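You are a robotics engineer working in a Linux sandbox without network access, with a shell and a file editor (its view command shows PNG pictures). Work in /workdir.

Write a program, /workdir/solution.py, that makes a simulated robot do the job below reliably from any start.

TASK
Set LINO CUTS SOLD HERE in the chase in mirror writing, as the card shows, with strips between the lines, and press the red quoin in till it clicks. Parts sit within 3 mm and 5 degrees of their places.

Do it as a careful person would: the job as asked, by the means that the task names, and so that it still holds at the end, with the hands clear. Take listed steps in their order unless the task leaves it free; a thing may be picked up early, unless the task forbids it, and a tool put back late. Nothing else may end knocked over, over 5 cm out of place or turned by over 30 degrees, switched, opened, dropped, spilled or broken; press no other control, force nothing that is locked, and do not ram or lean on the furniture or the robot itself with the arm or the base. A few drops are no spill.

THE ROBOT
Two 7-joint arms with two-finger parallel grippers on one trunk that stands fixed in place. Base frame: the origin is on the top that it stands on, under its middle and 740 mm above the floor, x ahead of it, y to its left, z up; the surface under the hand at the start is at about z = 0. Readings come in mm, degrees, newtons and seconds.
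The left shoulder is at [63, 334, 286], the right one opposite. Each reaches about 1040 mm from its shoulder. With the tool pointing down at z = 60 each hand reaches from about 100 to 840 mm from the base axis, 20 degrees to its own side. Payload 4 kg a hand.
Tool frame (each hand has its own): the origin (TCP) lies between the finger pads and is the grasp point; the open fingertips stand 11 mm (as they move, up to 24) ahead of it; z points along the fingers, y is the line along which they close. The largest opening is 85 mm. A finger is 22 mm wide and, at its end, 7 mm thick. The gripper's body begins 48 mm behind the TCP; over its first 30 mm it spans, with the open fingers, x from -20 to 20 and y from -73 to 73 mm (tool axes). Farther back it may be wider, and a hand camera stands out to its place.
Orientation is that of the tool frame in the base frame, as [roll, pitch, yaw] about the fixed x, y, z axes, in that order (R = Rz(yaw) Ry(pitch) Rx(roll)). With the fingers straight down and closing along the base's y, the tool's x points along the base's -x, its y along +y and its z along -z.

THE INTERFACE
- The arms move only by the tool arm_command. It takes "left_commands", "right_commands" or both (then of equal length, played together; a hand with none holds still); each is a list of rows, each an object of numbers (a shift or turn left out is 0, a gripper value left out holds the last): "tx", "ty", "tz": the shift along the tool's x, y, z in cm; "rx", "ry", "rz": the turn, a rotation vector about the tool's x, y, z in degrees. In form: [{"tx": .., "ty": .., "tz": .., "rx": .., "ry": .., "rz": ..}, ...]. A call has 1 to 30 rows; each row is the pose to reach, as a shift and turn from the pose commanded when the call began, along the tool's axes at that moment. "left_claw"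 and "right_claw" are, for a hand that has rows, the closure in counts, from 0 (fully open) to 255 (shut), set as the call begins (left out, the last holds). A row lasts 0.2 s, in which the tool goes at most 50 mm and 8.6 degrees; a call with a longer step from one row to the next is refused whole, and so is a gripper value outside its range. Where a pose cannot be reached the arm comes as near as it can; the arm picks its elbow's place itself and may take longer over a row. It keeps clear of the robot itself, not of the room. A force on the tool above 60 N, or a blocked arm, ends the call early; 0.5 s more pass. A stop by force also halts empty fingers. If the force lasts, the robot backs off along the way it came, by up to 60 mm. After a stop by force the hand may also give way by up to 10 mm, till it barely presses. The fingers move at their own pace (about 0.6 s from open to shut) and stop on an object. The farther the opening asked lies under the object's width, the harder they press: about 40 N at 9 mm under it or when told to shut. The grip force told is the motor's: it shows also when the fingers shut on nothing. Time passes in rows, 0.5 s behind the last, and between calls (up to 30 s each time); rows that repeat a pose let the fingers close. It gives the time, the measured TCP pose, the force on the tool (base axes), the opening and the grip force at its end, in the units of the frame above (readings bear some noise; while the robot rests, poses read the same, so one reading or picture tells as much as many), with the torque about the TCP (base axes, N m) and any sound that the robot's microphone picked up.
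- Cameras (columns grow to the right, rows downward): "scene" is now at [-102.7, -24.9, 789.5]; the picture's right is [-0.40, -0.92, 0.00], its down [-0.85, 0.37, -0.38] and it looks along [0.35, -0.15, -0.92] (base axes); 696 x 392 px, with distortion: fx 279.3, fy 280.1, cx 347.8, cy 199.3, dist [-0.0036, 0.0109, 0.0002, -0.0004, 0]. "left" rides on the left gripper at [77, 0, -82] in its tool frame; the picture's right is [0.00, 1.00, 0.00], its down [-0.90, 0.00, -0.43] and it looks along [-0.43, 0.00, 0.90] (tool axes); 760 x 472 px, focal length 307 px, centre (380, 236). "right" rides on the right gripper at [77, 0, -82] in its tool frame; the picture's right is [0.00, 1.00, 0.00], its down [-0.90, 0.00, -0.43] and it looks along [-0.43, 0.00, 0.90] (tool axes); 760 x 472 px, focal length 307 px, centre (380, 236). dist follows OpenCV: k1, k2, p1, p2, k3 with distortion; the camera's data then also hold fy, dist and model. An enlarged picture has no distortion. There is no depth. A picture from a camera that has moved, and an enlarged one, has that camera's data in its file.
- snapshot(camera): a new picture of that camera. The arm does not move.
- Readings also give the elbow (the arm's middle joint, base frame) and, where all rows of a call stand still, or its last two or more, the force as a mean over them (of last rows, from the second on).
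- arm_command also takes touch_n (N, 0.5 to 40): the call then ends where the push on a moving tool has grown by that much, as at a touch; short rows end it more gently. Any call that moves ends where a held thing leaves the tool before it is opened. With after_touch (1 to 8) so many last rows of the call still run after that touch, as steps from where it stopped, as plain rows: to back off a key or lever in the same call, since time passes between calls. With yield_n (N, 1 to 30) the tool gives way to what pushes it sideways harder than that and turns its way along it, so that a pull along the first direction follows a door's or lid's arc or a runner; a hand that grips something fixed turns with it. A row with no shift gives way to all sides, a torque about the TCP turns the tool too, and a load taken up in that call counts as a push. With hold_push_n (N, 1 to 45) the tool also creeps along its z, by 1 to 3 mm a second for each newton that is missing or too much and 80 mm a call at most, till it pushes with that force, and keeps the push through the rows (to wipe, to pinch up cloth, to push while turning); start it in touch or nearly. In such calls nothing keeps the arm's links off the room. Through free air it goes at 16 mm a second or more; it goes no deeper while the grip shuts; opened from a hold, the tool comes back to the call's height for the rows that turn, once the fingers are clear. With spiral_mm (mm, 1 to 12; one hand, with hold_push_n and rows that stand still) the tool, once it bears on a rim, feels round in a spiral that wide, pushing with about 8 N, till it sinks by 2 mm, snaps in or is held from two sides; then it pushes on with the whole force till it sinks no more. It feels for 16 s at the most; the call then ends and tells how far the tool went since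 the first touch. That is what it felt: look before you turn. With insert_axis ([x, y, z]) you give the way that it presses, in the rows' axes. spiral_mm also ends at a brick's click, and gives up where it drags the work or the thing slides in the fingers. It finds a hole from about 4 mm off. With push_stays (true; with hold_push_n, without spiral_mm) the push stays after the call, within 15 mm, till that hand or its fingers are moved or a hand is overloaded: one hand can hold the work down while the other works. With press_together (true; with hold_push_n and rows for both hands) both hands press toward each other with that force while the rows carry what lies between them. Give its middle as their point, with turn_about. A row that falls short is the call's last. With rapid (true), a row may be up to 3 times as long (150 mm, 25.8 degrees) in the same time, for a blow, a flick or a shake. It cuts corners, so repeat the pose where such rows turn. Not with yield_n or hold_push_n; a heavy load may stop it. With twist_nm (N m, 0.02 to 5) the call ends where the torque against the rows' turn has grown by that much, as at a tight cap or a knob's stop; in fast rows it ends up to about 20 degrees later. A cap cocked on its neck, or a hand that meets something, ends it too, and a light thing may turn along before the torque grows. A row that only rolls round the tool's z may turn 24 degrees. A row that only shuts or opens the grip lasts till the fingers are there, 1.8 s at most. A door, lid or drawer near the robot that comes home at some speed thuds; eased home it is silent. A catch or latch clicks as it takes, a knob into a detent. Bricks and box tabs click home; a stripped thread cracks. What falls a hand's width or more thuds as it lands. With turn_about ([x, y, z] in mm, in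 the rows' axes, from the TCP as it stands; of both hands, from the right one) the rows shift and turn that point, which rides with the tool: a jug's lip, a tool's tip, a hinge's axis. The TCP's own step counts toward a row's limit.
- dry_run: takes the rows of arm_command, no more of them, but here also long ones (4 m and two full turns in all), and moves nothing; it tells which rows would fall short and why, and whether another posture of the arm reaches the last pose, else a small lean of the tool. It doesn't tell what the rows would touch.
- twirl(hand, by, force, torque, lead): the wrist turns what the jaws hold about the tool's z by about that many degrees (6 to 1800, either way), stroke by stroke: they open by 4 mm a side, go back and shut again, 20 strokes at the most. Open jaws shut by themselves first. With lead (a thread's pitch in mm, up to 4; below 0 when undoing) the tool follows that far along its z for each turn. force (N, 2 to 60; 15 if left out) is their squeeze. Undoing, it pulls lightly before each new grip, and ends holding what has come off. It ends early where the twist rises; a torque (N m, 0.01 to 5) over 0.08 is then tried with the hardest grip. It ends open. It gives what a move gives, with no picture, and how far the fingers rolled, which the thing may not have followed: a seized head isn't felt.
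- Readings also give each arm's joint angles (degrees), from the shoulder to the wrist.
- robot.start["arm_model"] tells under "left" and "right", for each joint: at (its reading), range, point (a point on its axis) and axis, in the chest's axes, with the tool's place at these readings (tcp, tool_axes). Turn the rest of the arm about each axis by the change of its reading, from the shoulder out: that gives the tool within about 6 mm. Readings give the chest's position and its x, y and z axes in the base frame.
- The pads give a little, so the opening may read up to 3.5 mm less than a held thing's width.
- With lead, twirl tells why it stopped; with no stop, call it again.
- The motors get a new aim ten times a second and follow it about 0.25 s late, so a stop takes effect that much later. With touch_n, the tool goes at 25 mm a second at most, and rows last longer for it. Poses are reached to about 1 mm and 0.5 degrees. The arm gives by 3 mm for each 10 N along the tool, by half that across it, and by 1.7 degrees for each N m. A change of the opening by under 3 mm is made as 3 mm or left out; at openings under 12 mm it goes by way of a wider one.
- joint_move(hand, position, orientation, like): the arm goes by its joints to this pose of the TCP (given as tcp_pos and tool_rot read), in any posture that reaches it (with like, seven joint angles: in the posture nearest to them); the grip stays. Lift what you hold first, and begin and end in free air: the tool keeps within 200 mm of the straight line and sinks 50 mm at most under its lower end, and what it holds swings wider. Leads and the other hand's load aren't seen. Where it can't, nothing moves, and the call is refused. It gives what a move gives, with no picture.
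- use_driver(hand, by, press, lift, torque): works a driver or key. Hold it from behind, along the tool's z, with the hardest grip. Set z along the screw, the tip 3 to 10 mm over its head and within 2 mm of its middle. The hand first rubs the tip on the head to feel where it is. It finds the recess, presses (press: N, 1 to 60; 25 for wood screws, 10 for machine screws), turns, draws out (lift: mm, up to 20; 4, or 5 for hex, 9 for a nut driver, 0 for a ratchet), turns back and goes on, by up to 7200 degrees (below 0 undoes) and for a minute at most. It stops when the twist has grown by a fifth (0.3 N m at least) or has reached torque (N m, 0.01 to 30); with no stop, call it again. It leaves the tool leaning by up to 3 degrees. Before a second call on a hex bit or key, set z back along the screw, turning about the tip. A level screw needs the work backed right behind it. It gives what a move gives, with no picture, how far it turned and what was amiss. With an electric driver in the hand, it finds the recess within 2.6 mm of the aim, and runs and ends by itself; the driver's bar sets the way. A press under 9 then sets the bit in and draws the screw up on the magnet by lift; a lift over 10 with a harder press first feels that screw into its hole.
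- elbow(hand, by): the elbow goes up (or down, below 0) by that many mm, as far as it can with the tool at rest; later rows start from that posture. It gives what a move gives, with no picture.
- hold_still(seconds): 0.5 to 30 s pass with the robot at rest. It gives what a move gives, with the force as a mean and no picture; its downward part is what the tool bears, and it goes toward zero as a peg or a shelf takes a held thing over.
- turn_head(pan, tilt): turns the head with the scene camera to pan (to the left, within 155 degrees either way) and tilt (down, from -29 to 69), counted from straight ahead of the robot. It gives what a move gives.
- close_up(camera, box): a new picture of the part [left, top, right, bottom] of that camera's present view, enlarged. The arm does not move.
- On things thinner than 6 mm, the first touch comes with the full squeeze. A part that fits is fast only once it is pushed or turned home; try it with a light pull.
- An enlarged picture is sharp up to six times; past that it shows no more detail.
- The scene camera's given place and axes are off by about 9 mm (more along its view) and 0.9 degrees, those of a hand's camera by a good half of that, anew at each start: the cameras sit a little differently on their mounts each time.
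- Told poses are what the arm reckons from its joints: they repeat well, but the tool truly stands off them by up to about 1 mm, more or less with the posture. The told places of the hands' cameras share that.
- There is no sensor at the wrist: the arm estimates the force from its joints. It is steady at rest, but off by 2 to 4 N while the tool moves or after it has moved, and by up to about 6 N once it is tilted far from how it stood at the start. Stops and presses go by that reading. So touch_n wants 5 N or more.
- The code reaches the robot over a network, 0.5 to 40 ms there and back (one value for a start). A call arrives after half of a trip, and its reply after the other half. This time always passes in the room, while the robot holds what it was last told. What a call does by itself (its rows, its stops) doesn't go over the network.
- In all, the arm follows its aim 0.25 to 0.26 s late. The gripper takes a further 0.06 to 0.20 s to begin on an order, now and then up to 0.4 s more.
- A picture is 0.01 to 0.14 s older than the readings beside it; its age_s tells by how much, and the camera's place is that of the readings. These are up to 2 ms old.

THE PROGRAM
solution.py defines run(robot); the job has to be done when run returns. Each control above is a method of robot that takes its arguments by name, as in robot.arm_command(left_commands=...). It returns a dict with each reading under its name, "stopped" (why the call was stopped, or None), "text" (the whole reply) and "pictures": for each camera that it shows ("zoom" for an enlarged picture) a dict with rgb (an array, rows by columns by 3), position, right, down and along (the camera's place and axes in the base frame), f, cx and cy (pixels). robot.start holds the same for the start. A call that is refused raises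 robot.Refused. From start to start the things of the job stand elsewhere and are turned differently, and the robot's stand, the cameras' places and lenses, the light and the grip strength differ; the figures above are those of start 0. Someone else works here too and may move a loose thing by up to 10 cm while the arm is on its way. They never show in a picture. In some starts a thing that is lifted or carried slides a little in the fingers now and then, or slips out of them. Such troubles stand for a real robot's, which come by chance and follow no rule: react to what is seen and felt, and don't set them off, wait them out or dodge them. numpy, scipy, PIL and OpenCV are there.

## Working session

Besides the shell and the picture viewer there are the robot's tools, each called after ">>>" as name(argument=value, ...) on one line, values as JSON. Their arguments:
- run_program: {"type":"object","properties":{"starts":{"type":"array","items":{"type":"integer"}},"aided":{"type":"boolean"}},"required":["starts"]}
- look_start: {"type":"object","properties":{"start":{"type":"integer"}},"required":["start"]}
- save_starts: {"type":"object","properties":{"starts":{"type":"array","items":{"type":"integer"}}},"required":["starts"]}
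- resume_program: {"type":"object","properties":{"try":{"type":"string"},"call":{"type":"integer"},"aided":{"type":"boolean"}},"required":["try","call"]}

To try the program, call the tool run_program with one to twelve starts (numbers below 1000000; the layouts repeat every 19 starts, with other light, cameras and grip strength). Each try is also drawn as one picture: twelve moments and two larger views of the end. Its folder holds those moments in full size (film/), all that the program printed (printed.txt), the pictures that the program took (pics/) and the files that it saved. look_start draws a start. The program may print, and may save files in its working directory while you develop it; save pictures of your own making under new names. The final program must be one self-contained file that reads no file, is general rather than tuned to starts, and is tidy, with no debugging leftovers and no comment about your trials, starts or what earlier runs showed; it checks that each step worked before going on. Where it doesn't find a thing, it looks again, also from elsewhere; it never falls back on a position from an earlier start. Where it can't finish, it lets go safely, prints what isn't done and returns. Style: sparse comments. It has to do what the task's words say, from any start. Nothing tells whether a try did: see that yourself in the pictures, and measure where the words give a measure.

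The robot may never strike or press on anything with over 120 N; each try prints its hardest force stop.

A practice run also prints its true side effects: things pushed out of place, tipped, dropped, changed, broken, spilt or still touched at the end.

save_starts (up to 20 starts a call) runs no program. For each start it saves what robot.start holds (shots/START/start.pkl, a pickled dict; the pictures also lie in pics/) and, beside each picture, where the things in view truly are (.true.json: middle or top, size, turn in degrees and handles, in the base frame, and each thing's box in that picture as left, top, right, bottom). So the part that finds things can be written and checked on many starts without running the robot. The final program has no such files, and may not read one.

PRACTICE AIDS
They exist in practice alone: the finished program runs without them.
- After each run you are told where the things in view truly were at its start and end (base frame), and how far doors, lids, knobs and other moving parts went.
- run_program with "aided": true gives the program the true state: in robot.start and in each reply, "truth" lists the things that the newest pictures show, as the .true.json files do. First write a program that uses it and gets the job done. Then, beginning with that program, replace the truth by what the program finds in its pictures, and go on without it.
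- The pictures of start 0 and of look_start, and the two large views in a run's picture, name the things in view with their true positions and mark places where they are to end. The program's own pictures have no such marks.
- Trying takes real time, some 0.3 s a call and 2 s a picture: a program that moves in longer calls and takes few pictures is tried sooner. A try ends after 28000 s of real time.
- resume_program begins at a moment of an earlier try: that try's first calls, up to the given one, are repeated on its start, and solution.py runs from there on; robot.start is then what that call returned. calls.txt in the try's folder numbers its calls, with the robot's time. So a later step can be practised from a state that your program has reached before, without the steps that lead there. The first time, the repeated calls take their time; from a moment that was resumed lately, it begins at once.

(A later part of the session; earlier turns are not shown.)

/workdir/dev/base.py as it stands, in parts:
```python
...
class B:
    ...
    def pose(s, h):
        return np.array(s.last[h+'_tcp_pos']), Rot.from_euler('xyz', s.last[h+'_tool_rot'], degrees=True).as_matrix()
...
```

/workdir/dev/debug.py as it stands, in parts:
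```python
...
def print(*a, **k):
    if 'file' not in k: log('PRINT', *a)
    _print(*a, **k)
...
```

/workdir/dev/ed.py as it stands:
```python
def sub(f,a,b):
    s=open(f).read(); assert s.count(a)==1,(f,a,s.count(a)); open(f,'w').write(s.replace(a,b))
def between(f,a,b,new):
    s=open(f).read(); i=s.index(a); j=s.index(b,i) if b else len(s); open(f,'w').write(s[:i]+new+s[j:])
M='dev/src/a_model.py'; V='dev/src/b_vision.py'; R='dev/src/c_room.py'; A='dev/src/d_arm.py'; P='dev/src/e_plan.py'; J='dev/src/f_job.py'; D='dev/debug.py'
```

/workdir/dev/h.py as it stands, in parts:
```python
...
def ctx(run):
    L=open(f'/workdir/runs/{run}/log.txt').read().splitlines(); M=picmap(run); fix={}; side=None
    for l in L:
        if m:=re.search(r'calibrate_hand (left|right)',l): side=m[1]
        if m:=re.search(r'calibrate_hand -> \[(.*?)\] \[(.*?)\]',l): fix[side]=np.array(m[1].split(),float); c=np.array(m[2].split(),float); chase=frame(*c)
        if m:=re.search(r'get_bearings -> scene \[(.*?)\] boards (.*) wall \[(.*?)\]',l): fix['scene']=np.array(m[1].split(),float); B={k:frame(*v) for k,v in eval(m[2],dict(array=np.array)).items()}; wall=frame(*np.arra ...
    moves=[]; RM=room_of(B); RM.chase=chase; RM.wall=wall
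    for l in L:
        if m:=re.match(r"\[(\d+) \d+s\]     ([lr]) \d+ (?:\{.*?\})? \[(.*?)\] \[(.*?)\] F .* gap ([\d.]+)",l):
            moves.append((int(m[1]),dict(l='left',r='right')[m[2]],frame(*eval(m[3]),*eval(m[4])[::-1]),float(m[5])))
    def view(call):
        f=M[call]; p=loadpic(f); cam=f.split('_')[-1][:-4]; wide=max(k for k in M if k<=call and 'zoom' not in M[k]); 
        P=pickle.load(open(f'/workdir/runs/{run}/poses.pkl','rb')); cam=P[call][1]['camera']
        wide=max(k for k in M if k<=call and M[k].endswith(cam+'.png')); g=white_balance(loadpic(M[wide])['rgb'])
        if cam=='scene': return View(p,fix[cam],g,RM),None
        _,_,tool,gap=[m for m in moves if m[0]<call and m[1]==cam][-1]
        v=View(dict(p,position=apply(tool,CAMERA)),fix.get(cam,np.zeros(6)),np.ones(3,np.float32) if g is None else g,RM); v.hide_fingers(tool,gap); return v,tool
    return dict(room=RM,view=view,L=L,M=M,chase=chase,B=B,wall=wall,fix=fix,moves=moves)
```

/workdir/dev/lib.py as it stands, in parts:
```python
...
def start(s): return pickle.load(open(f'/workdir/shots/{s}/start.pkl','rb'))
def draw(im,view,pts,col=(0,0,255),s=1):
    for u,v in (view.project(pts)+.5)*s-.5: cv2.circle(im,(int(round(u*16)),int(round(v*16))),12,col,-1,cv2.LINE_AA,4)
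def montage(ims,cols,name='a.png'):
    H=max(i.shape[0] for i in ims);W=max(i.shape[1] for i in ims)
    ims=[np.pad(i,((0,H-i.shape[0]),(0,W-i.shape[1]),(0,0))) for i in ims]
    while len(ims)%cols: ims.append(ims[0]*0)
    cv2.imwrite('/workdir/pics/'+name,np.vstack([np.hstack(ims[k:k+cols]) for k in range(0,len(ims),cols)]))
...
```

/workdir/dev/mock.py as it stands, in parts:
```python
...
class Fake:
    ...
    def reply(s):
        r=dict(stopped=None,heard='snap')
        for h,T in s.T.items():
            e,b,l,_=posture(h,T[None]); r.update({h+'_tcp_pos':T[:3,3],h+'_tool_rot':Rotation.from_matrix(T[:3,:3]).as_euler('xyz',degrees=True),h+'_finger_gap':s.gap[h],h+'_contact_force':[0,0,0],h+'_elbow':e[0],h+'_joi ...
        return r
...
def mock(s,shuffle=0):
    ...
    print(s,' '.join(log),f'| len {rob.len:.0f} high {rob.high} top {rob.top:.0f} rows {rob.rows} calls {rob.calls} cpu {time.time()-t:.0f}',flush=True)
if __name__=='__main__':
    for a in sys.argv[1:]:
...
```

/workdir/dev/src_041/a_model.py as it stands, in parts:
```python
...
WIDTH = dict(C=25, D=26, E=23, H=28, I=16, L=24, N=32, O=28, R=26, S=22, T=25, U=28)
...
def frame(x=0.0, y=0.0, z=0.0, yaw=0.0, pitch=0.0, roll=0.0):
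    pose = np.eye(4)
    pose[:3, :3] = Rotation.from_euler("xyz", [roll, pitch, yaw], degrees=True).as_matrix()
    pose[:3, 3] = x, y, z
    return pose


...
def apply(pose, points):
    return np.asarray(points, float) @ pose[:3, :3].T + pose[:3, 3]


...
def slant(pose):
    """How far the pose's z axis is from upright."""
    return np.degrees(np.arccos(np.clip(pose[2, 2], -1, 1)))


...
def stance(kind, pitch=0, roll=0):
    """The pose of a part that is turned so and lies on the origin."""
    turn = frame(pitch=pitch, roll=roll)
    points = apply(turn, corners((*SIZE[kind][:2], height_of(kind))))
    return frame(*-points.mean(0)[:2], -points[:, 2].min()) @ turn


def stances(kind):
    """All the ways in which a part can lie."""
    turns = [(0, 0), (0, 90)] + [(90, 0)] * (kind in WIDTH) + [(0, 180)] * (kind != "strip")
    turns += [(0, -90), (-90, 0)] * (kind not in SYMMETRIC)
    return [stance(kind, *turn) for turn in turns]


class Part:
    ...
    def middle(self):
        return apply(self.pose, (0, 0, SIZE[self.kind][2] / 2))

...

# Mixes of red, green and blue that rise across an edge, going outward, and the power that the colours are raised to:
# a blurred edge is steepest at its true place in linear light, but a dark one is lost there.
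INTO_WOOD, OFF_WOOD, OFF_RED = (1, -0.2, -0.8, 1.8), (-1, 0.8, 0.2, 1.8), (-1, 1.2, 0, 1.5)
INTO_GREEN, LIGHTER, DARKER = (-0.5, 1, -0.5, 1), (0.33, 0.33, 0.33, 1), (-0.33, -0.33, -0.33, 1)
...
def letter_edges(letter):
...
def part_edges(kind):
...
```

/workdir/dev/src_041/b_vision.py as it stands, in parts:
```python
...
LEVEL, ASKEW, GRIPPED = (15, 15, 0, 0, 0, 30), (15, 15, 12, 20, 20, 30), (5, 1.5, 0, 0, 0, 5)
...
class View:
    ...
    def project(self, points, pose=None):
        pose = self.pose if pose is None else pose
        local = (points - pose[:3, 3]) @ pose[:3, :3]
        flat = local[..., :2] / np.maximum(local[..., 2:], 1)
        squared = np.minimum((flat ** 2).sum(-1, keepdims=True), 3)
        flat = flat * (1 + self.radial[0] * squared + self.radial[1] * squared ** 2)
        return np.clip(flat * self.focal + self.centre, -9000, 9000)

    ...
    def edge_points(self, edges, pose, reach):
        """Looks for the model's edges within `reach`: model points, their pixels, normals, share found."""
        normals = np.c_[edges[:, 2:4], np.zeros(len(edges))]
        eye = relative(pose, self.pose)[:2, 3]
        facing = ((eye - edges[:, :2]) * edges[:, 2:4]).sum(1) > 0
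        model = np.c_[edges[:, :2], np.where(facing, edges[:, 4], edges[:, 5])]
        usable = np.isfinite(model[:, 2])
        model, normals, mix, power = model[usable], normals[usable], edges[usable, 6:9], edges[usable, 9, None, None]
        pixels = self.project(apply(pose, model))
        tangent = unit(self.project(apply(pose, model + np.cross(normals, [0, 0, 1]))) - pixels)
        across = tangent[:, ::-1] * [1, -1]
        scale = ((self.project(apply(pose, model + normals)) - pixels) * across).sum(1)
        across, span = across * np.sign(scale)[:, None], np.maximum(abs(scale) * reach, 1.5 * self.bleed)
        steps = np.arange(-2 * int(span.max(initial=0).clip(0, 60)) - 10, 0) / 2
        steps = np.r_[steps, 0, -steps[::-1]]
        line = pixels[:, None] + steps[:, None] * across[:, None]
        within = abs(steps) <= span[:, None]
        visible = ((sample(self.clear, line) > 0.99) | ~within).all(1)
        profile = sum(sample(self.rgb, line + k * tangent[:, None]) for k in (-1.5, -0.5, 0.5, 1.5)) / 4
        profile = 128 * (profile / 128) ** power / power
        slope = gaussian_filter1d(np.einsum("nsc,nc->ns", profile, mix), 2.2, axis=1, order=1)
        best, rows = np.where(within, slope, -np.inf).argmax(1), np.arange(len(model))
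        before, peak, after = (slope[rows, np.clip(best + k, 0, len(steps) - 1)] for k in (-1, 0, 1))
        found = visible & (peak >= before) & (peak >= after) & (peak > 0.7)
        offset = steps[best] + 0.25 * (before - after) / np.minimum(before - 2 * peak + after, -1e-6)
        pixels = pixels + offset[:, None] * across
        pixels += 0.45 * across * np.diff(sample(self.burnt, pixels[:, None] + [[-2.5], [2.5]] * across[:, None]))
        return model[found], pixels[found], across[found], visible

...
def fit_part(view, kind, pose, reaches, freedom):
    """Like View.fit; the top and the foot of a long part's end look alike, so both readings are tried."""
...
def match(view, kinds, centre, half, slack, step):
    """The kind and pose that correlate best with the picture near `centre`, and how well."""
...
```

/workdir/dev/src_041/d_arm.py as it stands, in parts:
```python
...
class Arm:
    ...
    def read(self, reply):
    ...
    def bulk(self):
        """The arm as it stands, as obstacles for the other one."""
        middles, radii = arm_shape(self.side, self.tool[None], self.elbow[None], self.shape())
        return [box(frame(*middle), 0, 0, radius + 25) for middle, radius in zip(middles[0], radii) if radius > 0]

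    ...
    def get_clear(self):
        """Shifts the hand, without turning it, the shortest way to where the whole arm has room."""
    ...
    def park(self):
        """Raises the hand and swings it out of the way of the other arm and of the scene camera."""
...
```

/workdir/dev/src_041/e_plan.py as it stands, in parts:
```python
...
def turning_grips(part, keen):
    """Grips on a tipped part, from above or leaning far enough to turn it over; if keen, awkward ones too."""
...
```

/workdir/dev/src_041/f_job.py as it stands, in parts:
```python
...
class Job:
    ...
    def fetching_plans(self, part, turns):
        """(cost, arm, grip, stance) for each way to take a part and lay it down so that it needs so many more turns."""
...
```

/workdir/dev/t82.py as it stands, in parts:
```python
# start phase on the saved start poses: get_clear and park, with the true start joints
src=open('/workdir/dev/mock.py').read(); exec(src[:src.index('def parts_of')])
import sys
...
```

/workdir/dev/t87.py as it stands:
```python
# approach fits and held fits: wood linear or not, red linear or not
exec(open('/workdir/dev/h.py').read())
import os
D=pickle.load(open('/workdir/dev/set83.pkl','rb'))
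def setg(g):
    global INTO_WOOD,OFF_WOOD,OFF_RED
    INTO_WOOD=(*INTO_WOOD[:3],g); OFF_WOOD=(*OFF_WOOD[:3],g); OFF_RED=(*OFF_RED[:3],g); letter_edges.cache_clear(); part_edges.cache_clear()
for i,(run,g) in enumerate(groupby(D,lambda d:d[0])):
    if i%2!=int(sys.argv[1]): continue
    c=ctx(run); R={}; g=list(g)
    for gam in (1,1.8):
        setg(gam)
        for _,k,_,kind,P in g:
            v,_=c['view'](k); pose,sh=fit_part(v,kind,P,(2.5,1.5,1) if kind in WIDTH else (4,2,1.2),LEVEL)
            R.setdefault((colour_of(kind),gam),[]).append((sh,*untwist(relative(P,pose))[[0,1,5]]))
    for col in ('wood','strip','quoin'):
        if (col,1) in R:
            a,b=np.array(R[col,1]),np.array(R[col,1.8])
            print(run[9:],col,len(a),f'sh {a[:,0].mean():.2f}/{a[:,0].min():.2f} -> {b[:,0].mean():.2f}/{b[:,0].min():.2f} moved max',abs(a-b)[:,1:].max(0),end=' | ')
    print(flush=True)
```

```bash
cd /workdir && grep "get_bearings ->" runs/042_start141/log.txt | cut -c1-300; sed -n '/\[153 /,/\[162 /p' runs/042_start141/log.txt | cut -c1-230; python3 - <<'E'
exec(open('/workdir/dev/h.py').read())
c=ctx('042_start141'); M=c['M']; ks=[k for k in M if 150<k<190]; print([(k,M[k].split('/')[-1]) for k in ks])
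montage([cv2.imread(M[k]) for k in (157,166,174,183) if k in M],2)
E
```

```text
[49 97s] get_bearings -> scene [ -6.01  -6.68 -10.81   0.01   1.05   0.12] boards {'card': array([ 494., -488.,    0.,  -91.]), 'sheet': array([498., -62.,   0., -97.])} wall [750.   0.   0. -90.]
[153 275s] approach right I [ 545.6 -382.1    0.    59.4] tool [ 544. -373.   33.   75.  -22.   -4.] open 44
[154 278s]     r 12 {'right_claw': 124} [402.8, -476.3, 185.5] [-179.3, -6.1, -96.9] F [-0.2, 0.2, 1.7] gap 44.9 q [ 11  18  37 114  -7  50 -68] 
[155 280s]     r 12 {'right_claw': 124} [543.8, -373.7, 73.9] [-170.1, -20.0, -106.6] F [1.1, 0.3, 0.6] gap 44.9 q [  35   46   42  102  -11   38 -100] 
[156 280s]     elbow [  21   41   18  102   16   39 -124] [543.9, -373.7, 74.1] 
[157 281s] approach -> True [ 545.6 -382.1    0.    59.4] slant 0.0
[158 282s]     r 3  [544.0, -373.6, 60.0] [-170.2, -20.0, -106.6] F [1.2, 0.4, 1.1] gap 44.9 q [  21   43   19  102   16   37 -125] 
[159 283s]     r 8 {'touch_n': 8} [543.5, -373.6, 32.8] [-170.1, -20.0, -106.6] F [0.6, 0.8, 0.5] gap 44.9 q [  21   46   19  103   16   33 -126] 
[160 284s]     r 3 {'right_claw': 201} [544.1, -373.3, 33.9] [-170.2, -20.1, -106.6] F [0.7, 0.2, 3.2] gap 30.8 q [  21   46   19  102   16   33 -126] 
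[160 284s] put_down 
[161 285s]     r 5  [543.8, -373.2, 75.7] [-170.1, -20.0, -106.6] F [0.4, 0.9, 0.7] gap 17.9 q [  20   41   18  102   17   39 -125] {'stopped': 'stopped in row 5 (right hand): the held thing left the tool; the commanded pose is no
[161 285s] PRINT Trying again: the I slipped out of the fingers.
[161 285s] take_stock 
[161 285s] empty_hand 
[162 285s]     r 2  [544.0, -373.5, 84.0] [-170.1, -20.0, -106.6] F [1.0, -0.8, 0.2] gap 17.9 q [  21   40   18  101   17   40 -124] 
[(151, '179_scene.png'), (152, '180_scene.png'), (153, '181_scene.png'), (157, '185_right.png'), (165, '194_scene.png'), (166, '195_scene.png'), (167, '196_zoom.png'), (170, '199_right.png'), (171, '200_right.png'), (173, '202_right.png'), (175, '205_right.png'), (179, '209_right.png'), (183, '213_right.png'), (187, '218_scene.png'), (188, '219_scene.png'), (189, '220_scene.png')]
```

View /workdir/pics/a.png

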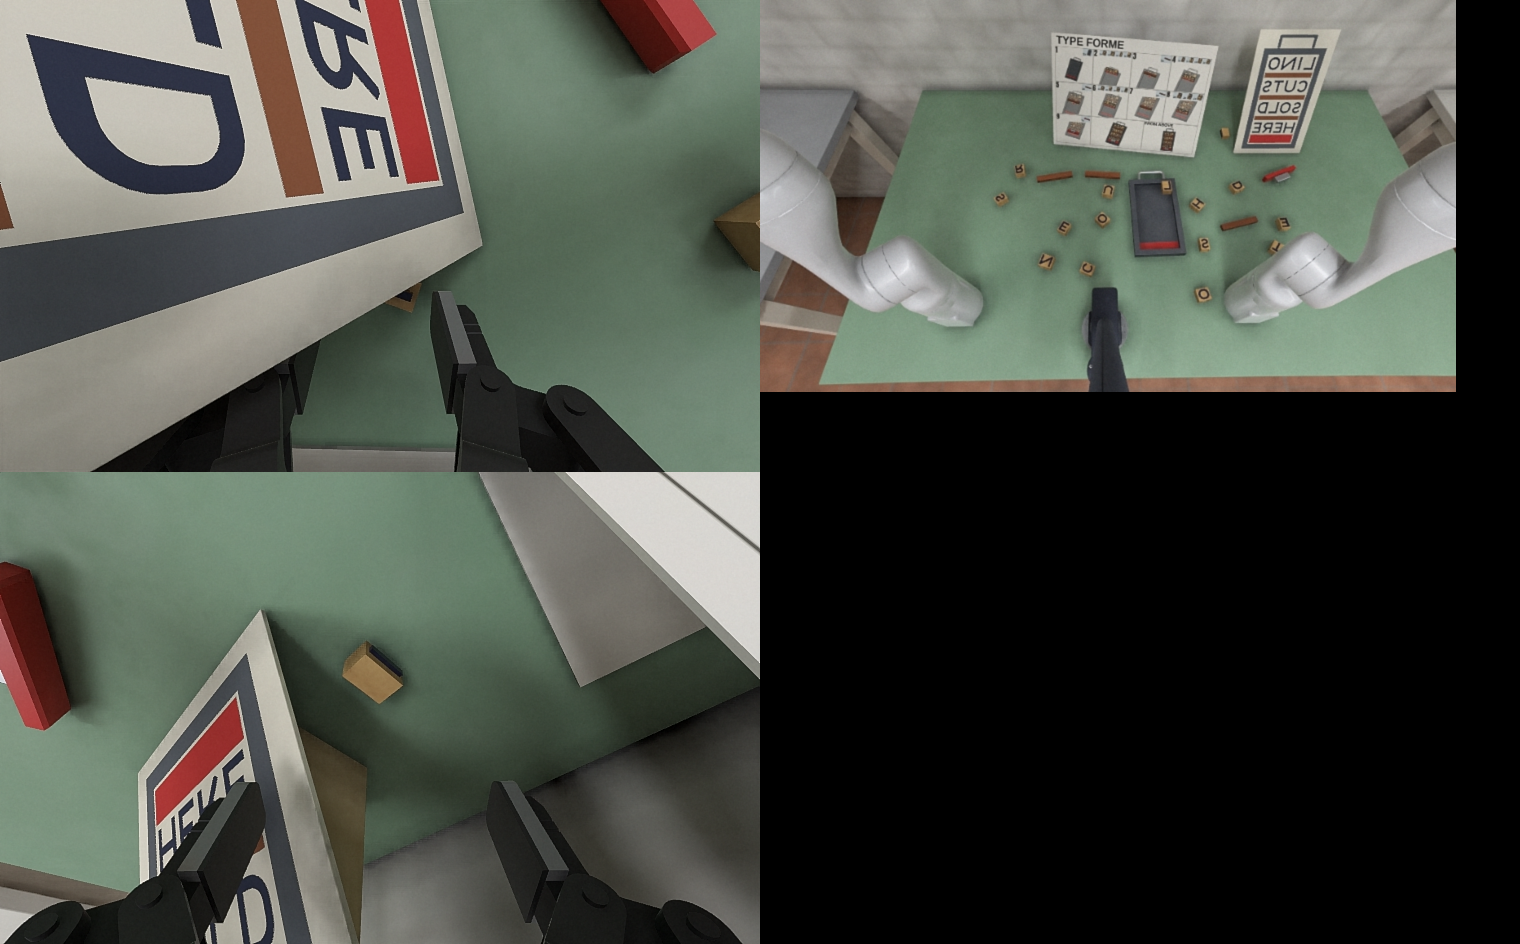

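```bash
cd /workdir && for d in runs/0[234]*; do s=${d##*start}; if [ $((s%19)) = 8 ] && [ -f $d/log.txt ]; then echo "== $d: $(grep -c slipped $d/log.txt) slips; $(tail -1 $d/log.txt | cut -c1-60)"; grep -A9 "approach right I \[ *5" $d/log.txt | grep "approach right\|_claw': 2[0-9][0-9]\|PRINT" | sed 's/ q \[[^]]*\]//' | cut -c1-150; fi; done; cat dev/mock.py | head -60
```

```text
== runs/020_start8: 0 slips; [434 758s] PRINT Not done: too many tries have failed. Not i
[109 244s] approach right I [ 544.4 -382.     0.    59.4] tool [ 543. -373.   34.   75.  -22.   -4.] open 54
[117 256s]     r 3 {'right_claw': 201} [542.9, -373.0, 34.7] [-170.0, -19.9, -106.5] F [-1.4, 0.0, 5.1] gap 30.4 
== runs/026_start8: 0 slips; [918 1542s] PRINT Done: the lines are set and the quoin has 
[127 285s] approach right I [ 544.1 -382.5    0.    59.2] tool [ 542. -374.   34.   75.  -22.   -4.] open 54
[134 297s]     r 3 {'right_claw': 201} [542.6, -373.1, 34.6] [-170.0, -20.0, -106.6] F [-0.9, -0.4, 4.9] gap 30.9 
== runs/028_start103: 0 slips; [725 1222s] PRINT Done: the lines are set and the quoin has 
[132 314s] approach right I [ 545.5 -382.7    0.    59.8] tool [ 544. -374.   34.   76.  -22.   -4.] open 54
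[139 323s]     r 3 {'right_claw': 201} [544.1, -373.0, 34.4] [-169.7, -19.8, -106.5] F [0.6, 1.1, 2.7] gap 30.0 
== runs/030_start141: 2 slips; [812 1293s] PRINT Not done: no hand can get at the quoin. No
[147 280s] approach right I [ 544.6 -382.8    0.    59.1] tool [ 543. -374.   34.   75.  -22.   -4.] open 54
[154 289s]     r 3 {'right_claw': 201} [543.4, -373.8, 35.7] [-170.0, -19.9, -106.8] F [1.8, 1.6, 3.8] gap 30.4 
== runs/031_start8: 0 slips; [209 323s] PRINT Done: the lines are set and the quoin has c
== runs/032_start141: 4 slips; [1264 2374s] PRINT Done: the lines are set and the quoin has
[300 694s] approach right I [ 545.6 -382.4    0.    60. ] tool [ 544. -374.   34.   76.  -22.   -4.] open 54
[307 706s]     r 3 {'right_claw': 201} [544.1, -373.8, 34.5] [-169.8, -19.9, -106.0] F [2.7, 1.9, 3.5] gap 30.8 
== runs/032_start160: 2 slips; [755 1571s] PRINT Done: the lines are set and the quoin has 
[121 328s] approach right I [ 544.6 -382.7    0.    59.2] tool [ 543. -374.   34.   75.  -22.   -4.] open 54
[128 342s]     r 3 {'right_claw': 201} [542.8, -373.8, 34.0] [-169.8, -20.0, -106.8] F [0.7, 0.5, 1.7] gap 34.1 
== runs/040_start236: 0 slips; [707 1035s] PRINT Done: the lines are set and the quoin has 
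[107 207s] approach right I [ 546.2 -381.9    0.    59.7] tool [ 544. -373.   34.   75.  -22.   -4.] open 54
[113 214s]     r 3 {'right_claw': 201} [544.8, -372.6, 34.8] [-170.1, -20.0, -106.2] F [1.3, 0.5, 1.8] gap 29.9 
== runs/042_start141: 1 slips; [259 433s] PRINT Not done: no hand can get at the I. Not in 
[153 275s] approach right I [ 545.6 -382.1    0.    59.4] tool [ 544. -373.   33.   75.  -22.   -4.] open 44
[160 284s]     r 3 {'right_claw': 201} [544.1, -373.3, 33.9] [-170.2, -20.1, -106.6] F [0.7, 0.2, 3.2] gap 30.8 
# kinematic mock: checks that planning gets through every layout
exec(open('/workdir/dev/lib.py').read())
import os
class Fake:
    def __init__(s,st):
        s.start=st; s.Refused=KeyError; s.T={h:frame(*st[h+'_tcp_pos'],*st[h+'_tool_rot'][::-1]) for h in('left','right')}; s.gap=dict(left=85.,right=85.); s.rows=0; s.calls=0; s.hold=None; s.len=s.high=s.top=0; s.carry=lambda h:False
    def reply(s):
        r=dict(stopped=None,heard='snap')
        for h,T in s.T.items():
            e,b,l,_=posture(h,T[None]); r.update({h+'_tcp_pos':T[:3,3],h+'_tool_rot':Rotation.from_matrix(T[:3,:3]).as_euler('xyz',degrees=True),h+'_finger_gap':s.gap[h],h+'_contact_force':[0,0,0],h+'_elbow':e[0],h+'_joint angles':[0]*6+[l[0]*(1 if h=='left' else -1)]})
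        return r
    def arm_command(s,**k):
        h='left' if 'left_commands' in k else 'right'; rows=k[h+'_commands']; s.rows+=len(rows); s.calls+=1
        prev=np.eye(4)
        for r in rows:
            P=twist(np.array([r[x] for x in('tx','ty','tz','rx','ry','rz')])*[10,10,10,1,1,1]); d=untwist(relative(prev,P)); prev=P
            if np.linalg.norm(d[:3])>50 or np.linalg.norm(d[3:])>8.6: print('   TOO LONG',d)
        if s.carry(h):
            pts=[s.T[h][:3,3]]+[(s.T[h]@twist(np.array([r[x] for x in('tx','ty','tz','rx','ry','rz')])*[10,10,10,1,1,1]))[:3,3] for r in rows]; pts=np.array(pts)
            s.len+=np.linalg.norm(np.diff(pts,axis=0),axis=1).sum(); s.high+=(pts[1:,2]>150).sum(); s.top=max(s.top,pts[:,2].max())
        s.T[h]=s.T[h]@P
        if h+'_claw' in k: s.gap[h]=max(np.interp(-k[h+'_claw'],-np.array((255,220,190,160,100,0)),(0,11.2,22,32,52,85.2)),s.hold or 0)
        return s.reply()
    def elbow(s,**k): return s.reply()
    def turn_head(s,**k): return s.reply()
def parts_of(s):
    d=start(s); P=[Part(k,p) for k,p in truth(s) if k in SIZE]; Q=[]
    for p in P:
        if all(apart(p.pose,q.pose)>10 for q in Q): Q.append(p)
    for h in('left','right'):
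        p=d['pictures'][h]; g=white_balance(p['rgb'])
        if g is None: continue
        v=View(p,np.zeros(6),g); v.hide_fingers(frame(*d[h+'_tcp_pos'],*d[h+'_tool_rot'][::-1]),85)
        for n,q in spots(v,(np.array([-200,-850]),np.array([1100,850])),frame(5000)):
            x=identify(v,kinds_of(n),q)
            if x and all(apart(x.pose,q.pose)>20 for q in Q): Q.append(x)
    return Q
def world(s):
    f=f'/workdir/dev/world{s}.pkl'
    if not os.path.exists(f):
        d=start(s); p=d['pictures']['scene']; B={}; v=View(p,np.zeros(6),white_balance(p['rgb']),room_of(B))
        for n in BOARDS:
            b,sc=find_board(v,n)
            if sc>.45: B[n]=b
        pickle.dump((B,find_wall(v,B),table_outline(v),[(p.kind,p.pose) for p in parts_of(s)]),open(f,'wb'))
    return pickle.load(open(f,'rb'))
QUOIN=pickle.load(open('/workdir/dev/quoins.pkl','rb')) if os.path.exists('/workdir/dev/quoins.pkl') else {}
class Blind:
    def unscreened(s,p): return np.ones(1,bool)
def hook(job,slot): pass
def mock(s,shuffle=0):
    B,W,O,parts=world(s); rob=Fake(start(s)); rob.start=dict(rob.start,**rob.reply()); job=Job(rob); room=job.room; rob.carry=lambda h: getattr(job,h).held is not None; room.boards,room.wall,room.outline=B,W,O
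    room.chase=[x for k,x in truth(s) if k=='chase'][0]; room.chase=room.chase@frame(yaw=90)@frame(y=-16.3) if False else room.chase@frame(y=-16.3)
    rng=np.random.default_rng(shuffle)
    if shuffle: parts=[(k,p@frame(yaw=rng.uniform(0,360)*(k in WIDTH))) for k,p in parts]
    if s in QUOIN: parts=[p for p in parts if p[0]!='quoin']+[('quoin',frame(*QUOIN[s],0,rng.uniform(0,360)) if s!=17 else frame(770,178,0,3))]
    if shuffle%2 or s in QUOIN and s!=17: parts=[(k,p@stance(k,roll=90) if k=='quoin' else p) for k,p in parts]
    if shuffle>=10: parts=[(k,p@stances(k)[rng.integers(len(stances(k)))] if k!='quoin' and rng.random()<.3 else p) for k,p in parts]
    log=[]; t=time.time()
    for a in job.arms: b=a.tool; a.get_clear(); a.at_rest=a.bulk(); log.append(f'{(a.tool[:3,3]-b[:3,3]).round()}')
```

```bash
cd /workdir && sed -n 60,140p dev/mock.py; cat dev/mockall.sh; cat > dev/t88.py <<'E'
exec(open('/workdir/dev/mock.py').read().split('def mock(')[0])
exec(open('/workdir/dev/h.py').read().split('\n',1)[1])
c=ctx('042_start141'); rob=Fake(start(8)); rob.start=dict(rob.start,**rob.reply()); job=Job(rob); room=job.room
room.boards,room.wall,room.chase=c['B'],c['wall'],c['chase']
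for a in job.arms: a.calibrated=True; a.get_clear(); a.at_rest=a.bulk()
for a in job.arms: a.park()
rng=np.random.default_rng(0)
def wide_grips(part,skews,rolls):
    out=[]
    base=turning_grips(part,False)
    return out
if __name__=='__main__':
  cases=[Part('I',frame(562,-374.6,0,90)@stance('I',90,0))]
  for k in range(16): cases.append(Part('I',frame(rng.uniform(520,580),rng.uniform(-400,-345),0,rng.uniform(0,360))@stances('I')[rng.integers(1,4)]))
  for p in cases:
    room.loose=[p]; out=[]
    for room.doubt in (14,9.5,5,.5,-4):
        out.append(sum(len(job.fetching_plans(p,t)) for t in range(3)))
    print(p.middle(),round(slant(p.pose)),p.pose[:3,2],out,flush=True)
E
time python3 dev/t88.py
```

```text
    for a in job.arms: b=a.tool; a.get_clear(); a.at_rest=a.bulk(); log.append(f'{(a.tool[:3,3]-b[:3,3]).round()}')
    for a in job.arms: a.park(); log.append(f'park{state_of(a.tool)[:4].round()}')
    if 'card' not in B: B['card']=frame(*{2:(842,190),9:(847,191),12:(806,182),17:(838,195)}[s])
    for a in job.arms:
        if room.off_wall(SHOULDER[a.side])>250:
            job.use(a); off=room.chase[:3,3]-SHOULDER[a.side]; out=np.degrees(np.arctan2(off[1],off[0]))
            n=sum(a.face(room.chase[:3,3],dd,out+tt) for tt,dd in ((50, 260), (120, 190), (180, 310), (240, 190), (310, 240))); a.calibrated=n>=3; log.append(f'cal{n}')
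    job.clear_hands(); room.doubt=14.; room.loose=[Part(k,p) for k,p in parts]
    job.missing=lambda: []; job.refresh=lambda v: list(room.loose); job.misplaced=lambda a,s:[]; job.see_chase=lambda v,s: room.chase; job.look_around=lambda c:None; job.find_chase_again=lambda:None
    for a in job.arms: a.camera.look=lambda:Blind(); a.see_held=lambda:None
    def tm(view):
        x,y=np.meshgrid(np.arange(-200,201)*5.+400,np.arange(-240,241)*5.); pts=np.dstack([x,y,0*x]); bare=np.zeros(x.shape,np.uint8)
        px=lambda p: np.round((np.asarray(p)[:,:2]-(-600,-1200))/5).astype(np.int32)
        cv2.fillConvexPoly(bare,px(O),1)
        rect=lambda P,a,b,c,d: cv2.fillConvexPoly(bare,px(apply(P,[(a,c,0),(b,c,0),(b,d,0),(a,d,0)])),0)
        rect(room.chase,-68,68,-112,142); rect(frame(),-400,90,-60,60)
        for h in SHOULDER.values(): rect(frame(*h[:2]),-150,120,-70,70)
        for n,b in B.items(): rect(b,-BOARDS[n][0]/2,BOARDS[n][0]/2,0,400)
        for p in room.loose: rect(p.pose,-SIZE[p.kind][0]/2,SIZE[p.kind][0]/2,-15,15)
        return bare,pts
    globals()['table_map']=tm; job.scene.look=lambda:None
    pick=job.pick
    def pk(a,g):
        rob.hold=g.width; pick(a,g); rob.hold=None; lean=np.linalg.norm(state_of(a.tool)[4:]); log.append(a.side[0].lower()+g.part.kind[0]+(f'/{lean:.0f}' if lean>1 else ''))
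    job.pick=pk
    globals()['print']=lambda *a: log.append('<'+' '.join(map(str,a))+'>')
    job.take_stock=job.empty_hand; job.survey=lambda p: (setattr(p,"sure",True),log.append("survey"))
    for slot in job.slots:
        if not any(p.kind==slot.kind for p in room.loose): room.done.append(slot); log.append('-'); continue
        job.remaining=lambda: [x for x in job.slots[job.slots.index(slot):] if x not in room.done]
        try:
            room.doubt=14.
            for _ in range(12):
                if slot not in room.done:
                    try: job.advance(slot)
                    except Trouble as e: log.append(f'<{e}>'); job.empty_hand()
            if slot not in room.done: raise Lost('loop')
        except Lost as e: log.append(f'!!!{e} {[p.pose[:2,3].round() for p in room.loose if p.kind==slot.kind]}'); room.done.append(slot); hook(job,slot); room.loose=[p for p in room.loose if p not in [p for p in room.loose if p.kind==slot.kind][:1]]; job.left.held=job.right.held=None
    del globals()['print']
    print(s,' '.join(log),f'| len {rob.len:.0f} high {rob.high} top {rob.top:.0f} rows {rob.rows} calls {rob.calls} cpu {time.time()-t:.0f}',flush=True)
if __name__=='__main__':
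    for a in sys.argv[1:]:
        s,_,sh=a.partition(':')
        try: mock(int(s),int(sh or 0))
        except Trouble as e: globals().pop('print',0); print(s,'TROUBLE',e)
export OMP_NUM_THREADS=1 OPENBLAS_NUM_THREADS=1
cd /workdir; a=""; b=""; i=0
for x in "$@"; do if [ $((i%2)) = 0 ]; then a="$a $x"; else b="$b $x"; fi; i=$((i+1)); done
python3 dev/mock.py $a > /tmp/a.txt 2>&1 &
python3 dev/mock.py $b > /tmp/b.txt 2>&1; wait
cat /tmp/a.txt /tmp/b.txt | sed -e 's/park\[ *135. *-\?610. *400. *-\?15.\]//g' -e 's/\[-\?0. -\?0. -\?0.\]//g' | cut -c1-600 | sort -n
[ 562.  -376.1    8. ] 90 [0. 1. 0.] [0, 0, 0, 0, 0]
[ 557.84 -383.71   15.  ] 90 [ 0.25 -0.97  0.  ] [0, 0, 0, 0, 0]
[ 569.73 -350.97   15.  ] 90 [-0.62  0.78  0.  ] [0, 0, 0, 6, 19]
[ 564.36 -368.72   15.  ] 90 [-0.4  -0.92  0.  ] [0, 0, 0, 0, 6]
[ 520.16 -352.84   13.  ] 180 [ 0. -0. -1.] [0, 5, 14, 41, 60]
[ 564.92 -389.36   15.  ] 90 [-0.76 -0.65  0.  ] [0, 0, 0, 0, 0]
[ 536.51 -377.02    8.  ] 90 [0.98 0.18 0.  ] [0, 0, 0, 0, 8]
[ 528.65 -364.02   15.  ] 90 [-0.8  0.6  0. ] [0, 0, 0, 57, 133]
[ 541.53 -344.97    8.  ] 90 [ 0.99 -0.12  0.  ] [0, 0, 0, 2, 10]
[ 561.13 -364.22   13.  ] 180 [-0.  0. -1.] [0, 0, 0, 4, 38]
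[ 529.59 -360.08    8.  ] 90 [-0.99 -0.16  0.  ] [0, 0, 4, 8, 8]
[ 539.57 -372.13   15.  ] 90 [-0.64 -0.77  0.  ] [0, 0, 0, 0, 14]
[ 541.47 -368.57   13.  ] 180 [ 0.  0. -1.] [0, 0, 0, 0, 14]
[ 554.71 -382.58   15.  ] 90 [0.63 0.78 0.  ] [0, 0, 0, 0, 0]
[ 533.63 -365.72   13.  ] 180 [ 0. -0. -1.] [0, 0, 2, 19, 32]
[ 569.96 -356.71   13.  ] 180 [ 0. -0. -1.] [0, 0, 0, 2, 4]
[ 523.51 -381.51   13.  ] 180 [ 0. -0. -1.] [0, 0, 0, 0, 2]
real	1m30.115s
user	1m29.936s
sys	0m0.356s
```

```bash
cd /workdir && cat > dev/t89.py <<'E'
# held fits on close-ups: shares for several powers
exec(open('/workdir/dev/h.py').read())
import os
def setg(g):
    global INTO_WOOD,OFF_WOOD
    INTO_WOOD=(*INTO_WOOD[:3],g[0]); OFF_WOOD=(*OFF_WOOD[:3],g[1]); letter_edges.cache_clear(); part_edges.cache_clear()
def cases(run):
    c=ctx(run); out=[]; P=None
    for l in c['L']:
        if m:=re.match(r'\[(\d+) \d+s\] approach -> True \[(.*?)\] slant 0.0',l): P=frame(*np.array(m[2].split(),float))
        if (m:=re.match(r'\[(\d+) \d+s\]   HELD first (\w+) .*\[(.*?)\]$',l)) and m[2] in WIDTH and P is not None: out.append((int(m[1]),m[2],P,float(m[3])))
    return c,out
if __name__=='__main__':
  G=((1,1),(1.4,1.4),(1.8,1.8),(1.8,1))
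  for run in sorted(r for r in os.listdir('/workdir/runs') if r[:3] in('040','042'))[int(sys.argv[1])::2]:
    c,C=cases(run); V=[c['view'](k)[0] for k,*_ in C]; txt=[]
    for g in G:
        setg(g); S=[]
        for v,(k,kind,P,_) in zip(V,C):
            pose,sh=fit_part(v,kind,P,(3,2,1,.6),GRIPPED); E=part_edges(kind); n=len(letter_edges(kind)); b=[]
            for e in (E[:n],E[n:]):
                model,px,ac,vis=v.edge_points(e,pose,.8); b+=[len(model)/max(vis.sum(),1),np.median(((px-v.project(apply(pose,model)))*ac).sum(1))]
            S.append((sh,*b))
        S=np.array(S); txt.append(f'{S[:,0].mean():.2f}/{S[:,0].min():.2f} ink {S[:,1].mean():.2f} {np.nanmean(S[:,2]):+.1f} out {S[:,3].mean():.2f} {np.nanmean(S[:,4]):+.1f}')
    print(run[:3],run[9:],' | '.join(txt),flush=True)
E
export OMP_NUM_THREADS=1 OPENBLAS_NUM_THREADS=1; (python3 dev/t89.py 0 > /tmp/a.txt 2>&1 & python3 dev/t89.py 1 > /tmp/b.txt 2>&1; wait); cat /tmp/a.txt /tmp/b.txt | grep -v Warn | sort
```

```text
  ret = ret.dtype.type(ret / rcount)
  return _methods._mean(a, axis=axis, dtype=dtype,
040 229 0.89/0.72 ink 0.92 -0.2 out 1.00 +0.9 | 0.87/0.65 ink 0.89 -0.1 out 0.99 +0.8 | 0.81/0.54 ink 0.84 -0.0 out 0.97 +0.8 | 0.81/0.55 ink 0.84 -0.1 out 1.00 +0.9
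040 230 0.88/0.68 ink 0.92 -0.2 out 1.00 +1.3 | 0.84/0.64 ink 0.87 -0.1 out 0.99 +1.2 | 0.79/0.61 ink 0.83 -0.0 out 0.98 +1.3 | 0.79/0.64 ink 0.83 -0.0 out 1.00 +1.3
040 231 0.85/0.72 ink 0.91 -0.3 out 1.00 +1.2 | 0.81/0.66 ink 0.86 -0.2 out 1.00 +1.1 | 0.76/0.59 ink 0.80 -0.1 out 1.00 +1.1 | 0.77/0.59 ink 0.80 -0.1 out 1.00 +1.3
040 232 0.85/0.51 ink 0.91 -0.2 out 0.99 +1.2 | 0.82/0.33 ink 0.88 -0.2 out 0.97 +1.0 | 0.80/0.32 ink 0.86 -0.1 out 0.97 +1.0 | 0.81/0.32 ink 0.85 -0.1 out 0.97 +1.1
040 233 0.83/0.64 ink 0.86 -0.3 out 1.00 +1.4 | 0.79/0.46 ink 0.81 +0.1 out 1.00 +1.4 | 0.73/0.45 ink 0.73 +0.2 out 0.96 +1.3 | 0.74/0.45 ink 0.73 +0.2 out 1.00 +1.4
040 236 0.84/0.63 ink 0.88 -0.4 out 0.94 +0.8 | 0.81/0.59 ink 0.85 -0.3 out 0.94 +0.8 | 0.77/0.50 ink 0.79 -0.2 out 0.93 +0.7 | 0.76/0.50 ink 0.79 -0.2 out 0.94 +0.8
040 239 0.82/0.00 ink 0.84 -0.2 out 0.95 +1.2 | 0.79/0.00 ink 0.81 -0.1 out 0.95 +1.1 | 0.75/0.00 ink 0.76 -0.0 out 0.95 +1.1 | 0.75/0.00 ink 0.76 -0.0 out 0.95 +1.2
040 242 0.79/0.59 ink 0.82 -0.2 out 1.00 +1.3 | 0.76/0.49 ink 0.79 -0.0 out 1.00 +1.3 | 0.74/0.49 ink 0.76 +0.0 out 0.99 +1.2 | 0.74/0.48 ink 0.76 +0.0 out 1.00 +1.3
040 245 0.84/0.70 ink 0.87 -0.3 out 0.99 +1.4 | 0.79/0.64 ink 0.80 -0.2 out 0.98 +1.2 | 0.70/0.56 ink 0.71 -0.0 out 0.95 +1.2 | 0.72/0.57 ink 0.71 -0.0 out 0.99 +1.3
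040 246 0.88/0.75 ink 0.91 -0.4 out 0.99 +1.0 | 0.85/0.66 ink 0.86 -0.2 out 0.99 +0.9 | 0.79/0.61 ink 0.79 -0.1 out 0.99 +0.9 | 0.79/0.61 ink 0.79 -0.1 out 0.99 +0.9
040 247 0.98/0.97 ink 0.99 -0.7 out 1.00 +1.1 | 0.98/0.98 ink 0.99 -0.5 out 1.00 +1.0 | 0.94/0.93 ink 0.95 -0.5 out 0.99 +1.4 | 0.93/0.93 ink 0.94 -0.5 out 1.00 +1.1
040 266 0.82/0.52 ink 0.87 -0.1 out 1.00 +1.5 | 0.78/0.51 ink 0.80 -0.0 out 1.00 +1.4 | 0.72/0.48 ink 0.74 +0.0 out 0.99 +1.4 | 0.72/0.48 ink 0.73 -0.0 out 1.00 +1.4
042 141 0.90/0.90 ink 0.89 -0.5 out 1.00 +1.6 | 0.74/0.74 ink 0.68 -0.4 out 1.00 +1.4 | 0.56/0.56 ink 0.54 -0.2 out 1.00 +1.8 | 0.61/0.61 ink 0.54 -0.1 out 1.00 +2.0
042 145 0.88/0.73 ink 0.85 -0.3 out 1.00 +0.9 | 0.86/0.69 ink 0.82 -0.2 out 1.00 +0.8 | 0.84/0.66 ink 0.80 -0.1 out 1.00 +0.8 | 0.84/0.69 ink 0.80 -0.1 out 1.00 +0.9
042 209 0.87/0.74 ink 0.89 -0.3 out 1.00 +1.4 | 0.83/0.67 ink 0.84 -0.1 out 1.00 +1.2 | 0.80/0.62 ink 0.81 -0.1 out 1.00 +1.2 | 0.80/0.66 ink 0.80 -0.1 out 1.00 +1.3
042 247 0.82/0.55 ink 0.87 -0.2 out 0.99 +1.5 | 0.78/0.54 ink 0.81 -0.1 out 0.99 +1.3 | 0.73/0.42 ink 0.76 -0.1 out 0.97 +1.2 | 0.73/0.45 ink 0.76 -0.1 out 0.99 +1.4
042 300 0.84/0.66 ink 0.90 -0.2 out 0.96 +1.1 | 0.81/0.55 ink 0.87 -0.1 out 0.95 +1.1 | 0.77/0.50 ink 0.81 -0.0 out 0.94 +1.0 | 0.77/0.51 ink 0.81 -0.0 out 0.96 +1.1
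042 301 0.87/0.66 ink 0.92 -0.4 out 1.00 +1.3 | 0.86/0.64 ink 0.90 -0.3 out 1.00 +1.2 | 0.82/0.64 ink 0.84 -0.2 out 1.00 +1.1 | 0.81/0.63 ink 0.85 -0.1 out 1.00 +1.3
042 302 0.90/0.69 ink 0.89 -0.1 out 1.00 +0.9 | 0.85/0.69 ink 0.82 -0.0 out 1.00 +0.8 | 0.78/0.57 ink 0.76 -0.0 out 0.99 +0.8 | 0.78/0.57 ink 0.76 -0.0 out 1.00 +0.9
042 303 0.89/0.78 ink 0.93 -0.3 out 1.00 +1.1 | 0.88/0.72 ink 0.92 -0.2 out 1.00 +1.0 | 0.85/0.74 ink 0.87 -0.1 out 1.00 +0.9 | 0.85/0.74 ink 0.87 -0.1 out 1.00 +1.0
042 304 0.85/0.68 ink 0.90 -0.2 out 1.00 +1.5 | 0.79/0.56 ink 0.83 -0.1 out 0.99 +1.3 | 0.74/0.49 ink 0.78 -0.0 out 0.97 +1.1 | 0.74/0.52 ink 0.78 -0.0 out 0.99 +1.3
042 305 0.90/0.75 ink 0.93 -0.4 out 1.00 +1.1 | 0.90/0.74 ink 0.93 -0.2 out 0.99 +1.0 | 0.85/0.64 ink 0.89 -0.2 out 0.99 +0.9 | 0.85/0.66 ink 0.89 -0.1 out 1.00 +1.0
042 306 0.87/0.70 ink 0.91 -0.1 out 1.00 +1.0 | 0.84/0.65 ink 0.86 -0.0 out 1.00 +1.0 | 0.79/0.63 ink 0.82 +0.1 out 0.95 +1.1 | 0.80/0.65 ink 0.82 +0.1 out 1.00 +1.1
042 307 0.86/0.56 ink 0.91 -0.2 out 1.00 +1.1 | 0.83/0.57 ink 0.87 -0.1 out 1.00 +1.0 | 0.78/0.48 ink 0.81 +0.0 out 0.99 +0.9 | 0.78/0.52 ink 0.81 +0.0 out 1.00 +1.1
```

```bash
cd /workdir && python3 - <<'E'
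exec(open('dev/ed.py').read())
sub(V,'''        profile = 128 * (profile / 128) ** power / power
        slope = gaussian_filter1d(np.einsum("nsc,nc->ns", profile, mix), 2.2, axis=1, order=1)
''','''        contrast, slope = (gaussian_filter1d(np.einsum("nsc,nc->ns", values, mix), 2.2, axis=1, order=1)
                           for values in (profile, profile ** power))
''')
sub(V,"(peak >= after) & (peak > 0.7)","(peak >= after) & (contrast[rows, best] > 0.7)")
sub(M,'''# Mixes of red, green and blue that rise across an edge, going outward, and the power that the colours are raised to:
# a blurred edge is steepest at its true place in linear light, but a dark one is lost there.
''','''# Mixes of red, green and blue that rise across an edge, going outward, and the power that the colours are raised to:
# a blurred edge between bright and dark is steepest at its true place only in linear light.
''')
E
sed -i 's/G=((1,1),(1.4,1.4),(1.8,1.8),(1.8,1))/G=((1,1),(1.8,1.8))/' dev/t89.py
export OMP_NUM_THREADS=1 OPENBLAS_NUM_THREADS=1; (python3 dev/t89.py 0 > /tmp/a.txt 2>&1 & python3 dev/t89.py 1 > /tmp/b.txt 2>&1; wait); cat /tmp/a.txt /tmp/b.txt | grep "^04" | sort;  (python3 dev/t87.py 0 > /tmp/a.txt 2>&1 & python3 dev/t87.py 1 > /tmp/b.txt 2>&1; wait); cat /tmp/a.txt /tmp/b.txt | sed 's/moved max \[[^]]*\]//g'
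```

```text
040 229 0.89/0.72 ink 0.92 -0.2 out 1.00 +0.9 | 0.88/0.70 ink 0.91 -0.0 out 1.00 +0.8
040 230 0.88/0.68 ink 0.92 -0.2 out 1.00 +1.3 | 0.87/0.64 ink 0.91 -0.0 out 1.00 +1.2
040 231 0.85/0.72 ink 0.91 -0.3 out 1.00 +1.2 | 0.83/0.68 ink 0.88 -0.1 out 1.00 +1.0
040 232 0.85/0.51 ink 0.91 -0.2 out 0.99 +1.2 | 0.85/0.53 ink 0.90 -0.1 out 0.99 +1.2
040 233 0.83/0.64 ink 0.86 -0.3 out 1.00 +1.4 | 0.82/0.50 ink 0.83 +0.1 out 1.00 +1.3
040 236 0.84/0.63 ink 0.88 -0.4 out 0.94 +0.8 | 0.82/0.60 ink 0.85 -0.2 out 0.93 +0.7
040 239 0.82/0.00 ink 0.84 -0.2 out 0.95 +1.2 | 0.81/0.00 ink 0.84 -0.0 out 0.95 +1.1
040 242 0.79/0.59 ink 0.82 -0.2 out 1.00 +1.3 | 0.78/0.54 ink 0.81 +0.0 out 1.00 +1.2
040 245 0.84/0.70 ink 0.87 -0.3 out 0.99 +1.4 | 0.83/0.69 ink 0.84 -0.1 out 0.99 +1.2
040 246 0.88/0.75 ink 0.91 -0.4 out 0.99 +1.0 | 0.87/0.69 ink 0.89 -0.1 out 0.99 +0.9
040 247 0.98/0.97 ink 0.99 -0.7 out 1.00 +1.1 | 0.98/0.96 ink 0.99 -0.4 out 1.00 +0.9
040 266 0.82/0.52 ink 0.87 -0.1 out 1.00 +1.5 | 0.80/0.57 ink 0.82 +0.1 out 1.00 +1.3
042 141 0.90/0.90 ink 0.89 -0.5 out 1.00 +1.6 | 0.81/0.81 ink 0.89 -0.5 out 1.00 +1.2
042 145 0.88/0.73 ink 0.85 -0.3 out 1.00 +0.9 | 0.87/0.69 ink 0.84 -0.1 out 1.00 +0.8
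042 209 0.87/0.74 ink 0.89 -0.3 out 1.00 +1.4 | 0.85/0.69 ink 0.87 -0.0 out 1.00 +1.2
042 247 0.82/0.55 ink 0.87 -0.2 out 0.99 +1.5 | 0.79/0.48 ink 0.83 -0.0 out 0.98 +1.2
042 300 0.84/0.66 ink 0.90 -0.2 out 0.96 +1.1 | 0.83/0.62 ink 0.88 -0.0 out 0.96 +1.0
042 301 0.87/0.66 ink 0.92 -0.4 out 1.00 +1.3 | 0.87/0.64 ink 0.91 -0.2 out 1.00 +1.2
042 302 0.90/0.69 ink 0.89 -0.1 out 1.00 +0.9 | 0.88/0.68 ink 0.87 -0.0 out 1.00 +0.9
042 303 0.89/0.78 ink 0.93 -0.3 out 1.00 +1.1 | 0.89/0.74 ink 0.92 -0.1 out 1.00 +0.9
042 304 0.85/0.68 ink 0.90 -0.2 out 1.00 +1.5 | 0.82/0.59 ink 0.87 -0.0 out 0.99 +1.3
042 305 0.90/0.75 ink 0.93 -0.4 out 1.00 +1.1 | 0.90/0.74 ink 0.93 -0.1 out 1.00 +1.0
042 306 0.87/0.70 ink 0.91 -0.1 out 1.00 +1.0 | 0.86/0.67 ink 0.89 +0.1 out 1.00 +0.9
042 307 0.86/0.56 ink 0.91 -0.2 out 1.00 +1.1 | 0.85/0.55 ink 0.89 +0.0 out 1.00 +1.0
229 wood 20 sh 0.81/0.57 -> 0.90/0.75  | 229 strip 3 sh 0.93/0.81 -> 0.99/0.97  | 229 quoin 1 sh 0.85/0.85 -> 0.85/0.85  | 
231 wood 23 sh 0.82/0.56 -> 0.91/0.71  | 231 strip 3 sh 0.88/0.69 -> 0.96/0.94  | 231 quoin 1 sh 1.00/1.00 -> 0.96/0.96  | 
233 wood 25 sh 0.79/0.57 -> 0.90/0.73  | 233 strip 4 sh 0.87/0.72 -> 0.96/0.94  | 233 quoin 2 sh 0.97/0.94 -> 0.89/0.85  | 
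239 wood 25 sh 0.88/0.64 -> 0.93/0.74  | 239 strip 3 sh 0.98/0.95 -> 0.98/0.94  | 239 quoin 1 sh 0.95/0.95 -> 0.85/0.85  | 
245 wood 21 sh 0.81/0.70 -> 0.89/0.70  | 245 strip 3 sh 0.84/0.59 -> 0.95/0.94  | 245 quoin 2 sh 0.78/0.72 -> 0.77/0.68  | 
247 wood 6 sh 0.78/0.61 -> 0.94/0.90  | 
230 wood 21 sh 0.88/0.68 -> 0.93/0.80  | 230 strip 6 sh 0.99/0.98 -> 0.98/0.94  | 230 quoin 1 sh 0.85/0.85 -> 0.85/0.85  | 
232 wood 21 sh 0.83/0.55 -> 0.92/0.74  | 232 strip 4 sh 1.00/0.98 -> 1.00/0.98  | 232 quoin 2 sh 0.87/0.80 -> 0.81/0.78  | 
236 wood 22 sh 0.83/0.37 -> 0.88/0.44  | 236 strip 3 sh 0.94/0.86 -> 0.98/0.97  | 236 quoin 1 sh 0.87/0.87 -> 0.85/0.85  | 
242 wood 26 sh 0.75/0.60 -> 0.89/0.75  | 242 strip 4 sh 0.96/0.90 -> 0.98/0.94  | 242 quoin 1 sh 0.99/0.99 -> 0.98/0.98  | 
246 wood 22 sh 0.81/0.60 -> 0.90/0.62  | 246 strip 3 sh 0.94/0.88 -> 0.97/0.94  | 246 quoin 1 sh 0.86/0.86 -> 0.86/0.86  | 
266 wood 22 sh 0.81/0.63 -> 0.89/0.73  | 266 strip 3 sh 0.98/0.94 -> 0.98/0.93  | 266 quoin 1 sh 0.80/0.80 -> 0.70/0.70  | 
```

```bash
cd /workdir && cat > dev/t90.py <<'E'
exec(open('/workdir/dev/t89.py').read().split("if __name__")[0])
ims=[]
for run in ('042_start247','040_start233','040_start232','042_start307','040_start242','042_start304'):
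    c,C=cases(run); best=None
    for k,kind,P,_ in C:
        v=c['view'](k)[0]; pose,sh=fit_part(v,kind,P,(3,2,1,.6),GRIPPED)
        if best is None or sh<best[0]: best=(sh,v,kind,pose)
    sh,v,kind,pose=best; im=np.clip(v.rgb[:,:,::-1]*1.2,0,255).astype(np.uint8).copy()
    model,px,ac,vis=v.edge_points(part_edges(kind),pose,.6)
    E=part_edges(kind); draw(im,v,apply(pose,np.c_[E[:,:2],E[:,5]]),(0,0,255)); draw(im,v,apply(pose,model),(0,255,0))
    cv2.putText(im,f'{run} {sh:.2f}',(4,14),0,0.5,(0,255,255),1); ims.append(im[:, 100:660])
montage(ims,3)
E
python3 dev/t90.py
```

```text
(no output)
```

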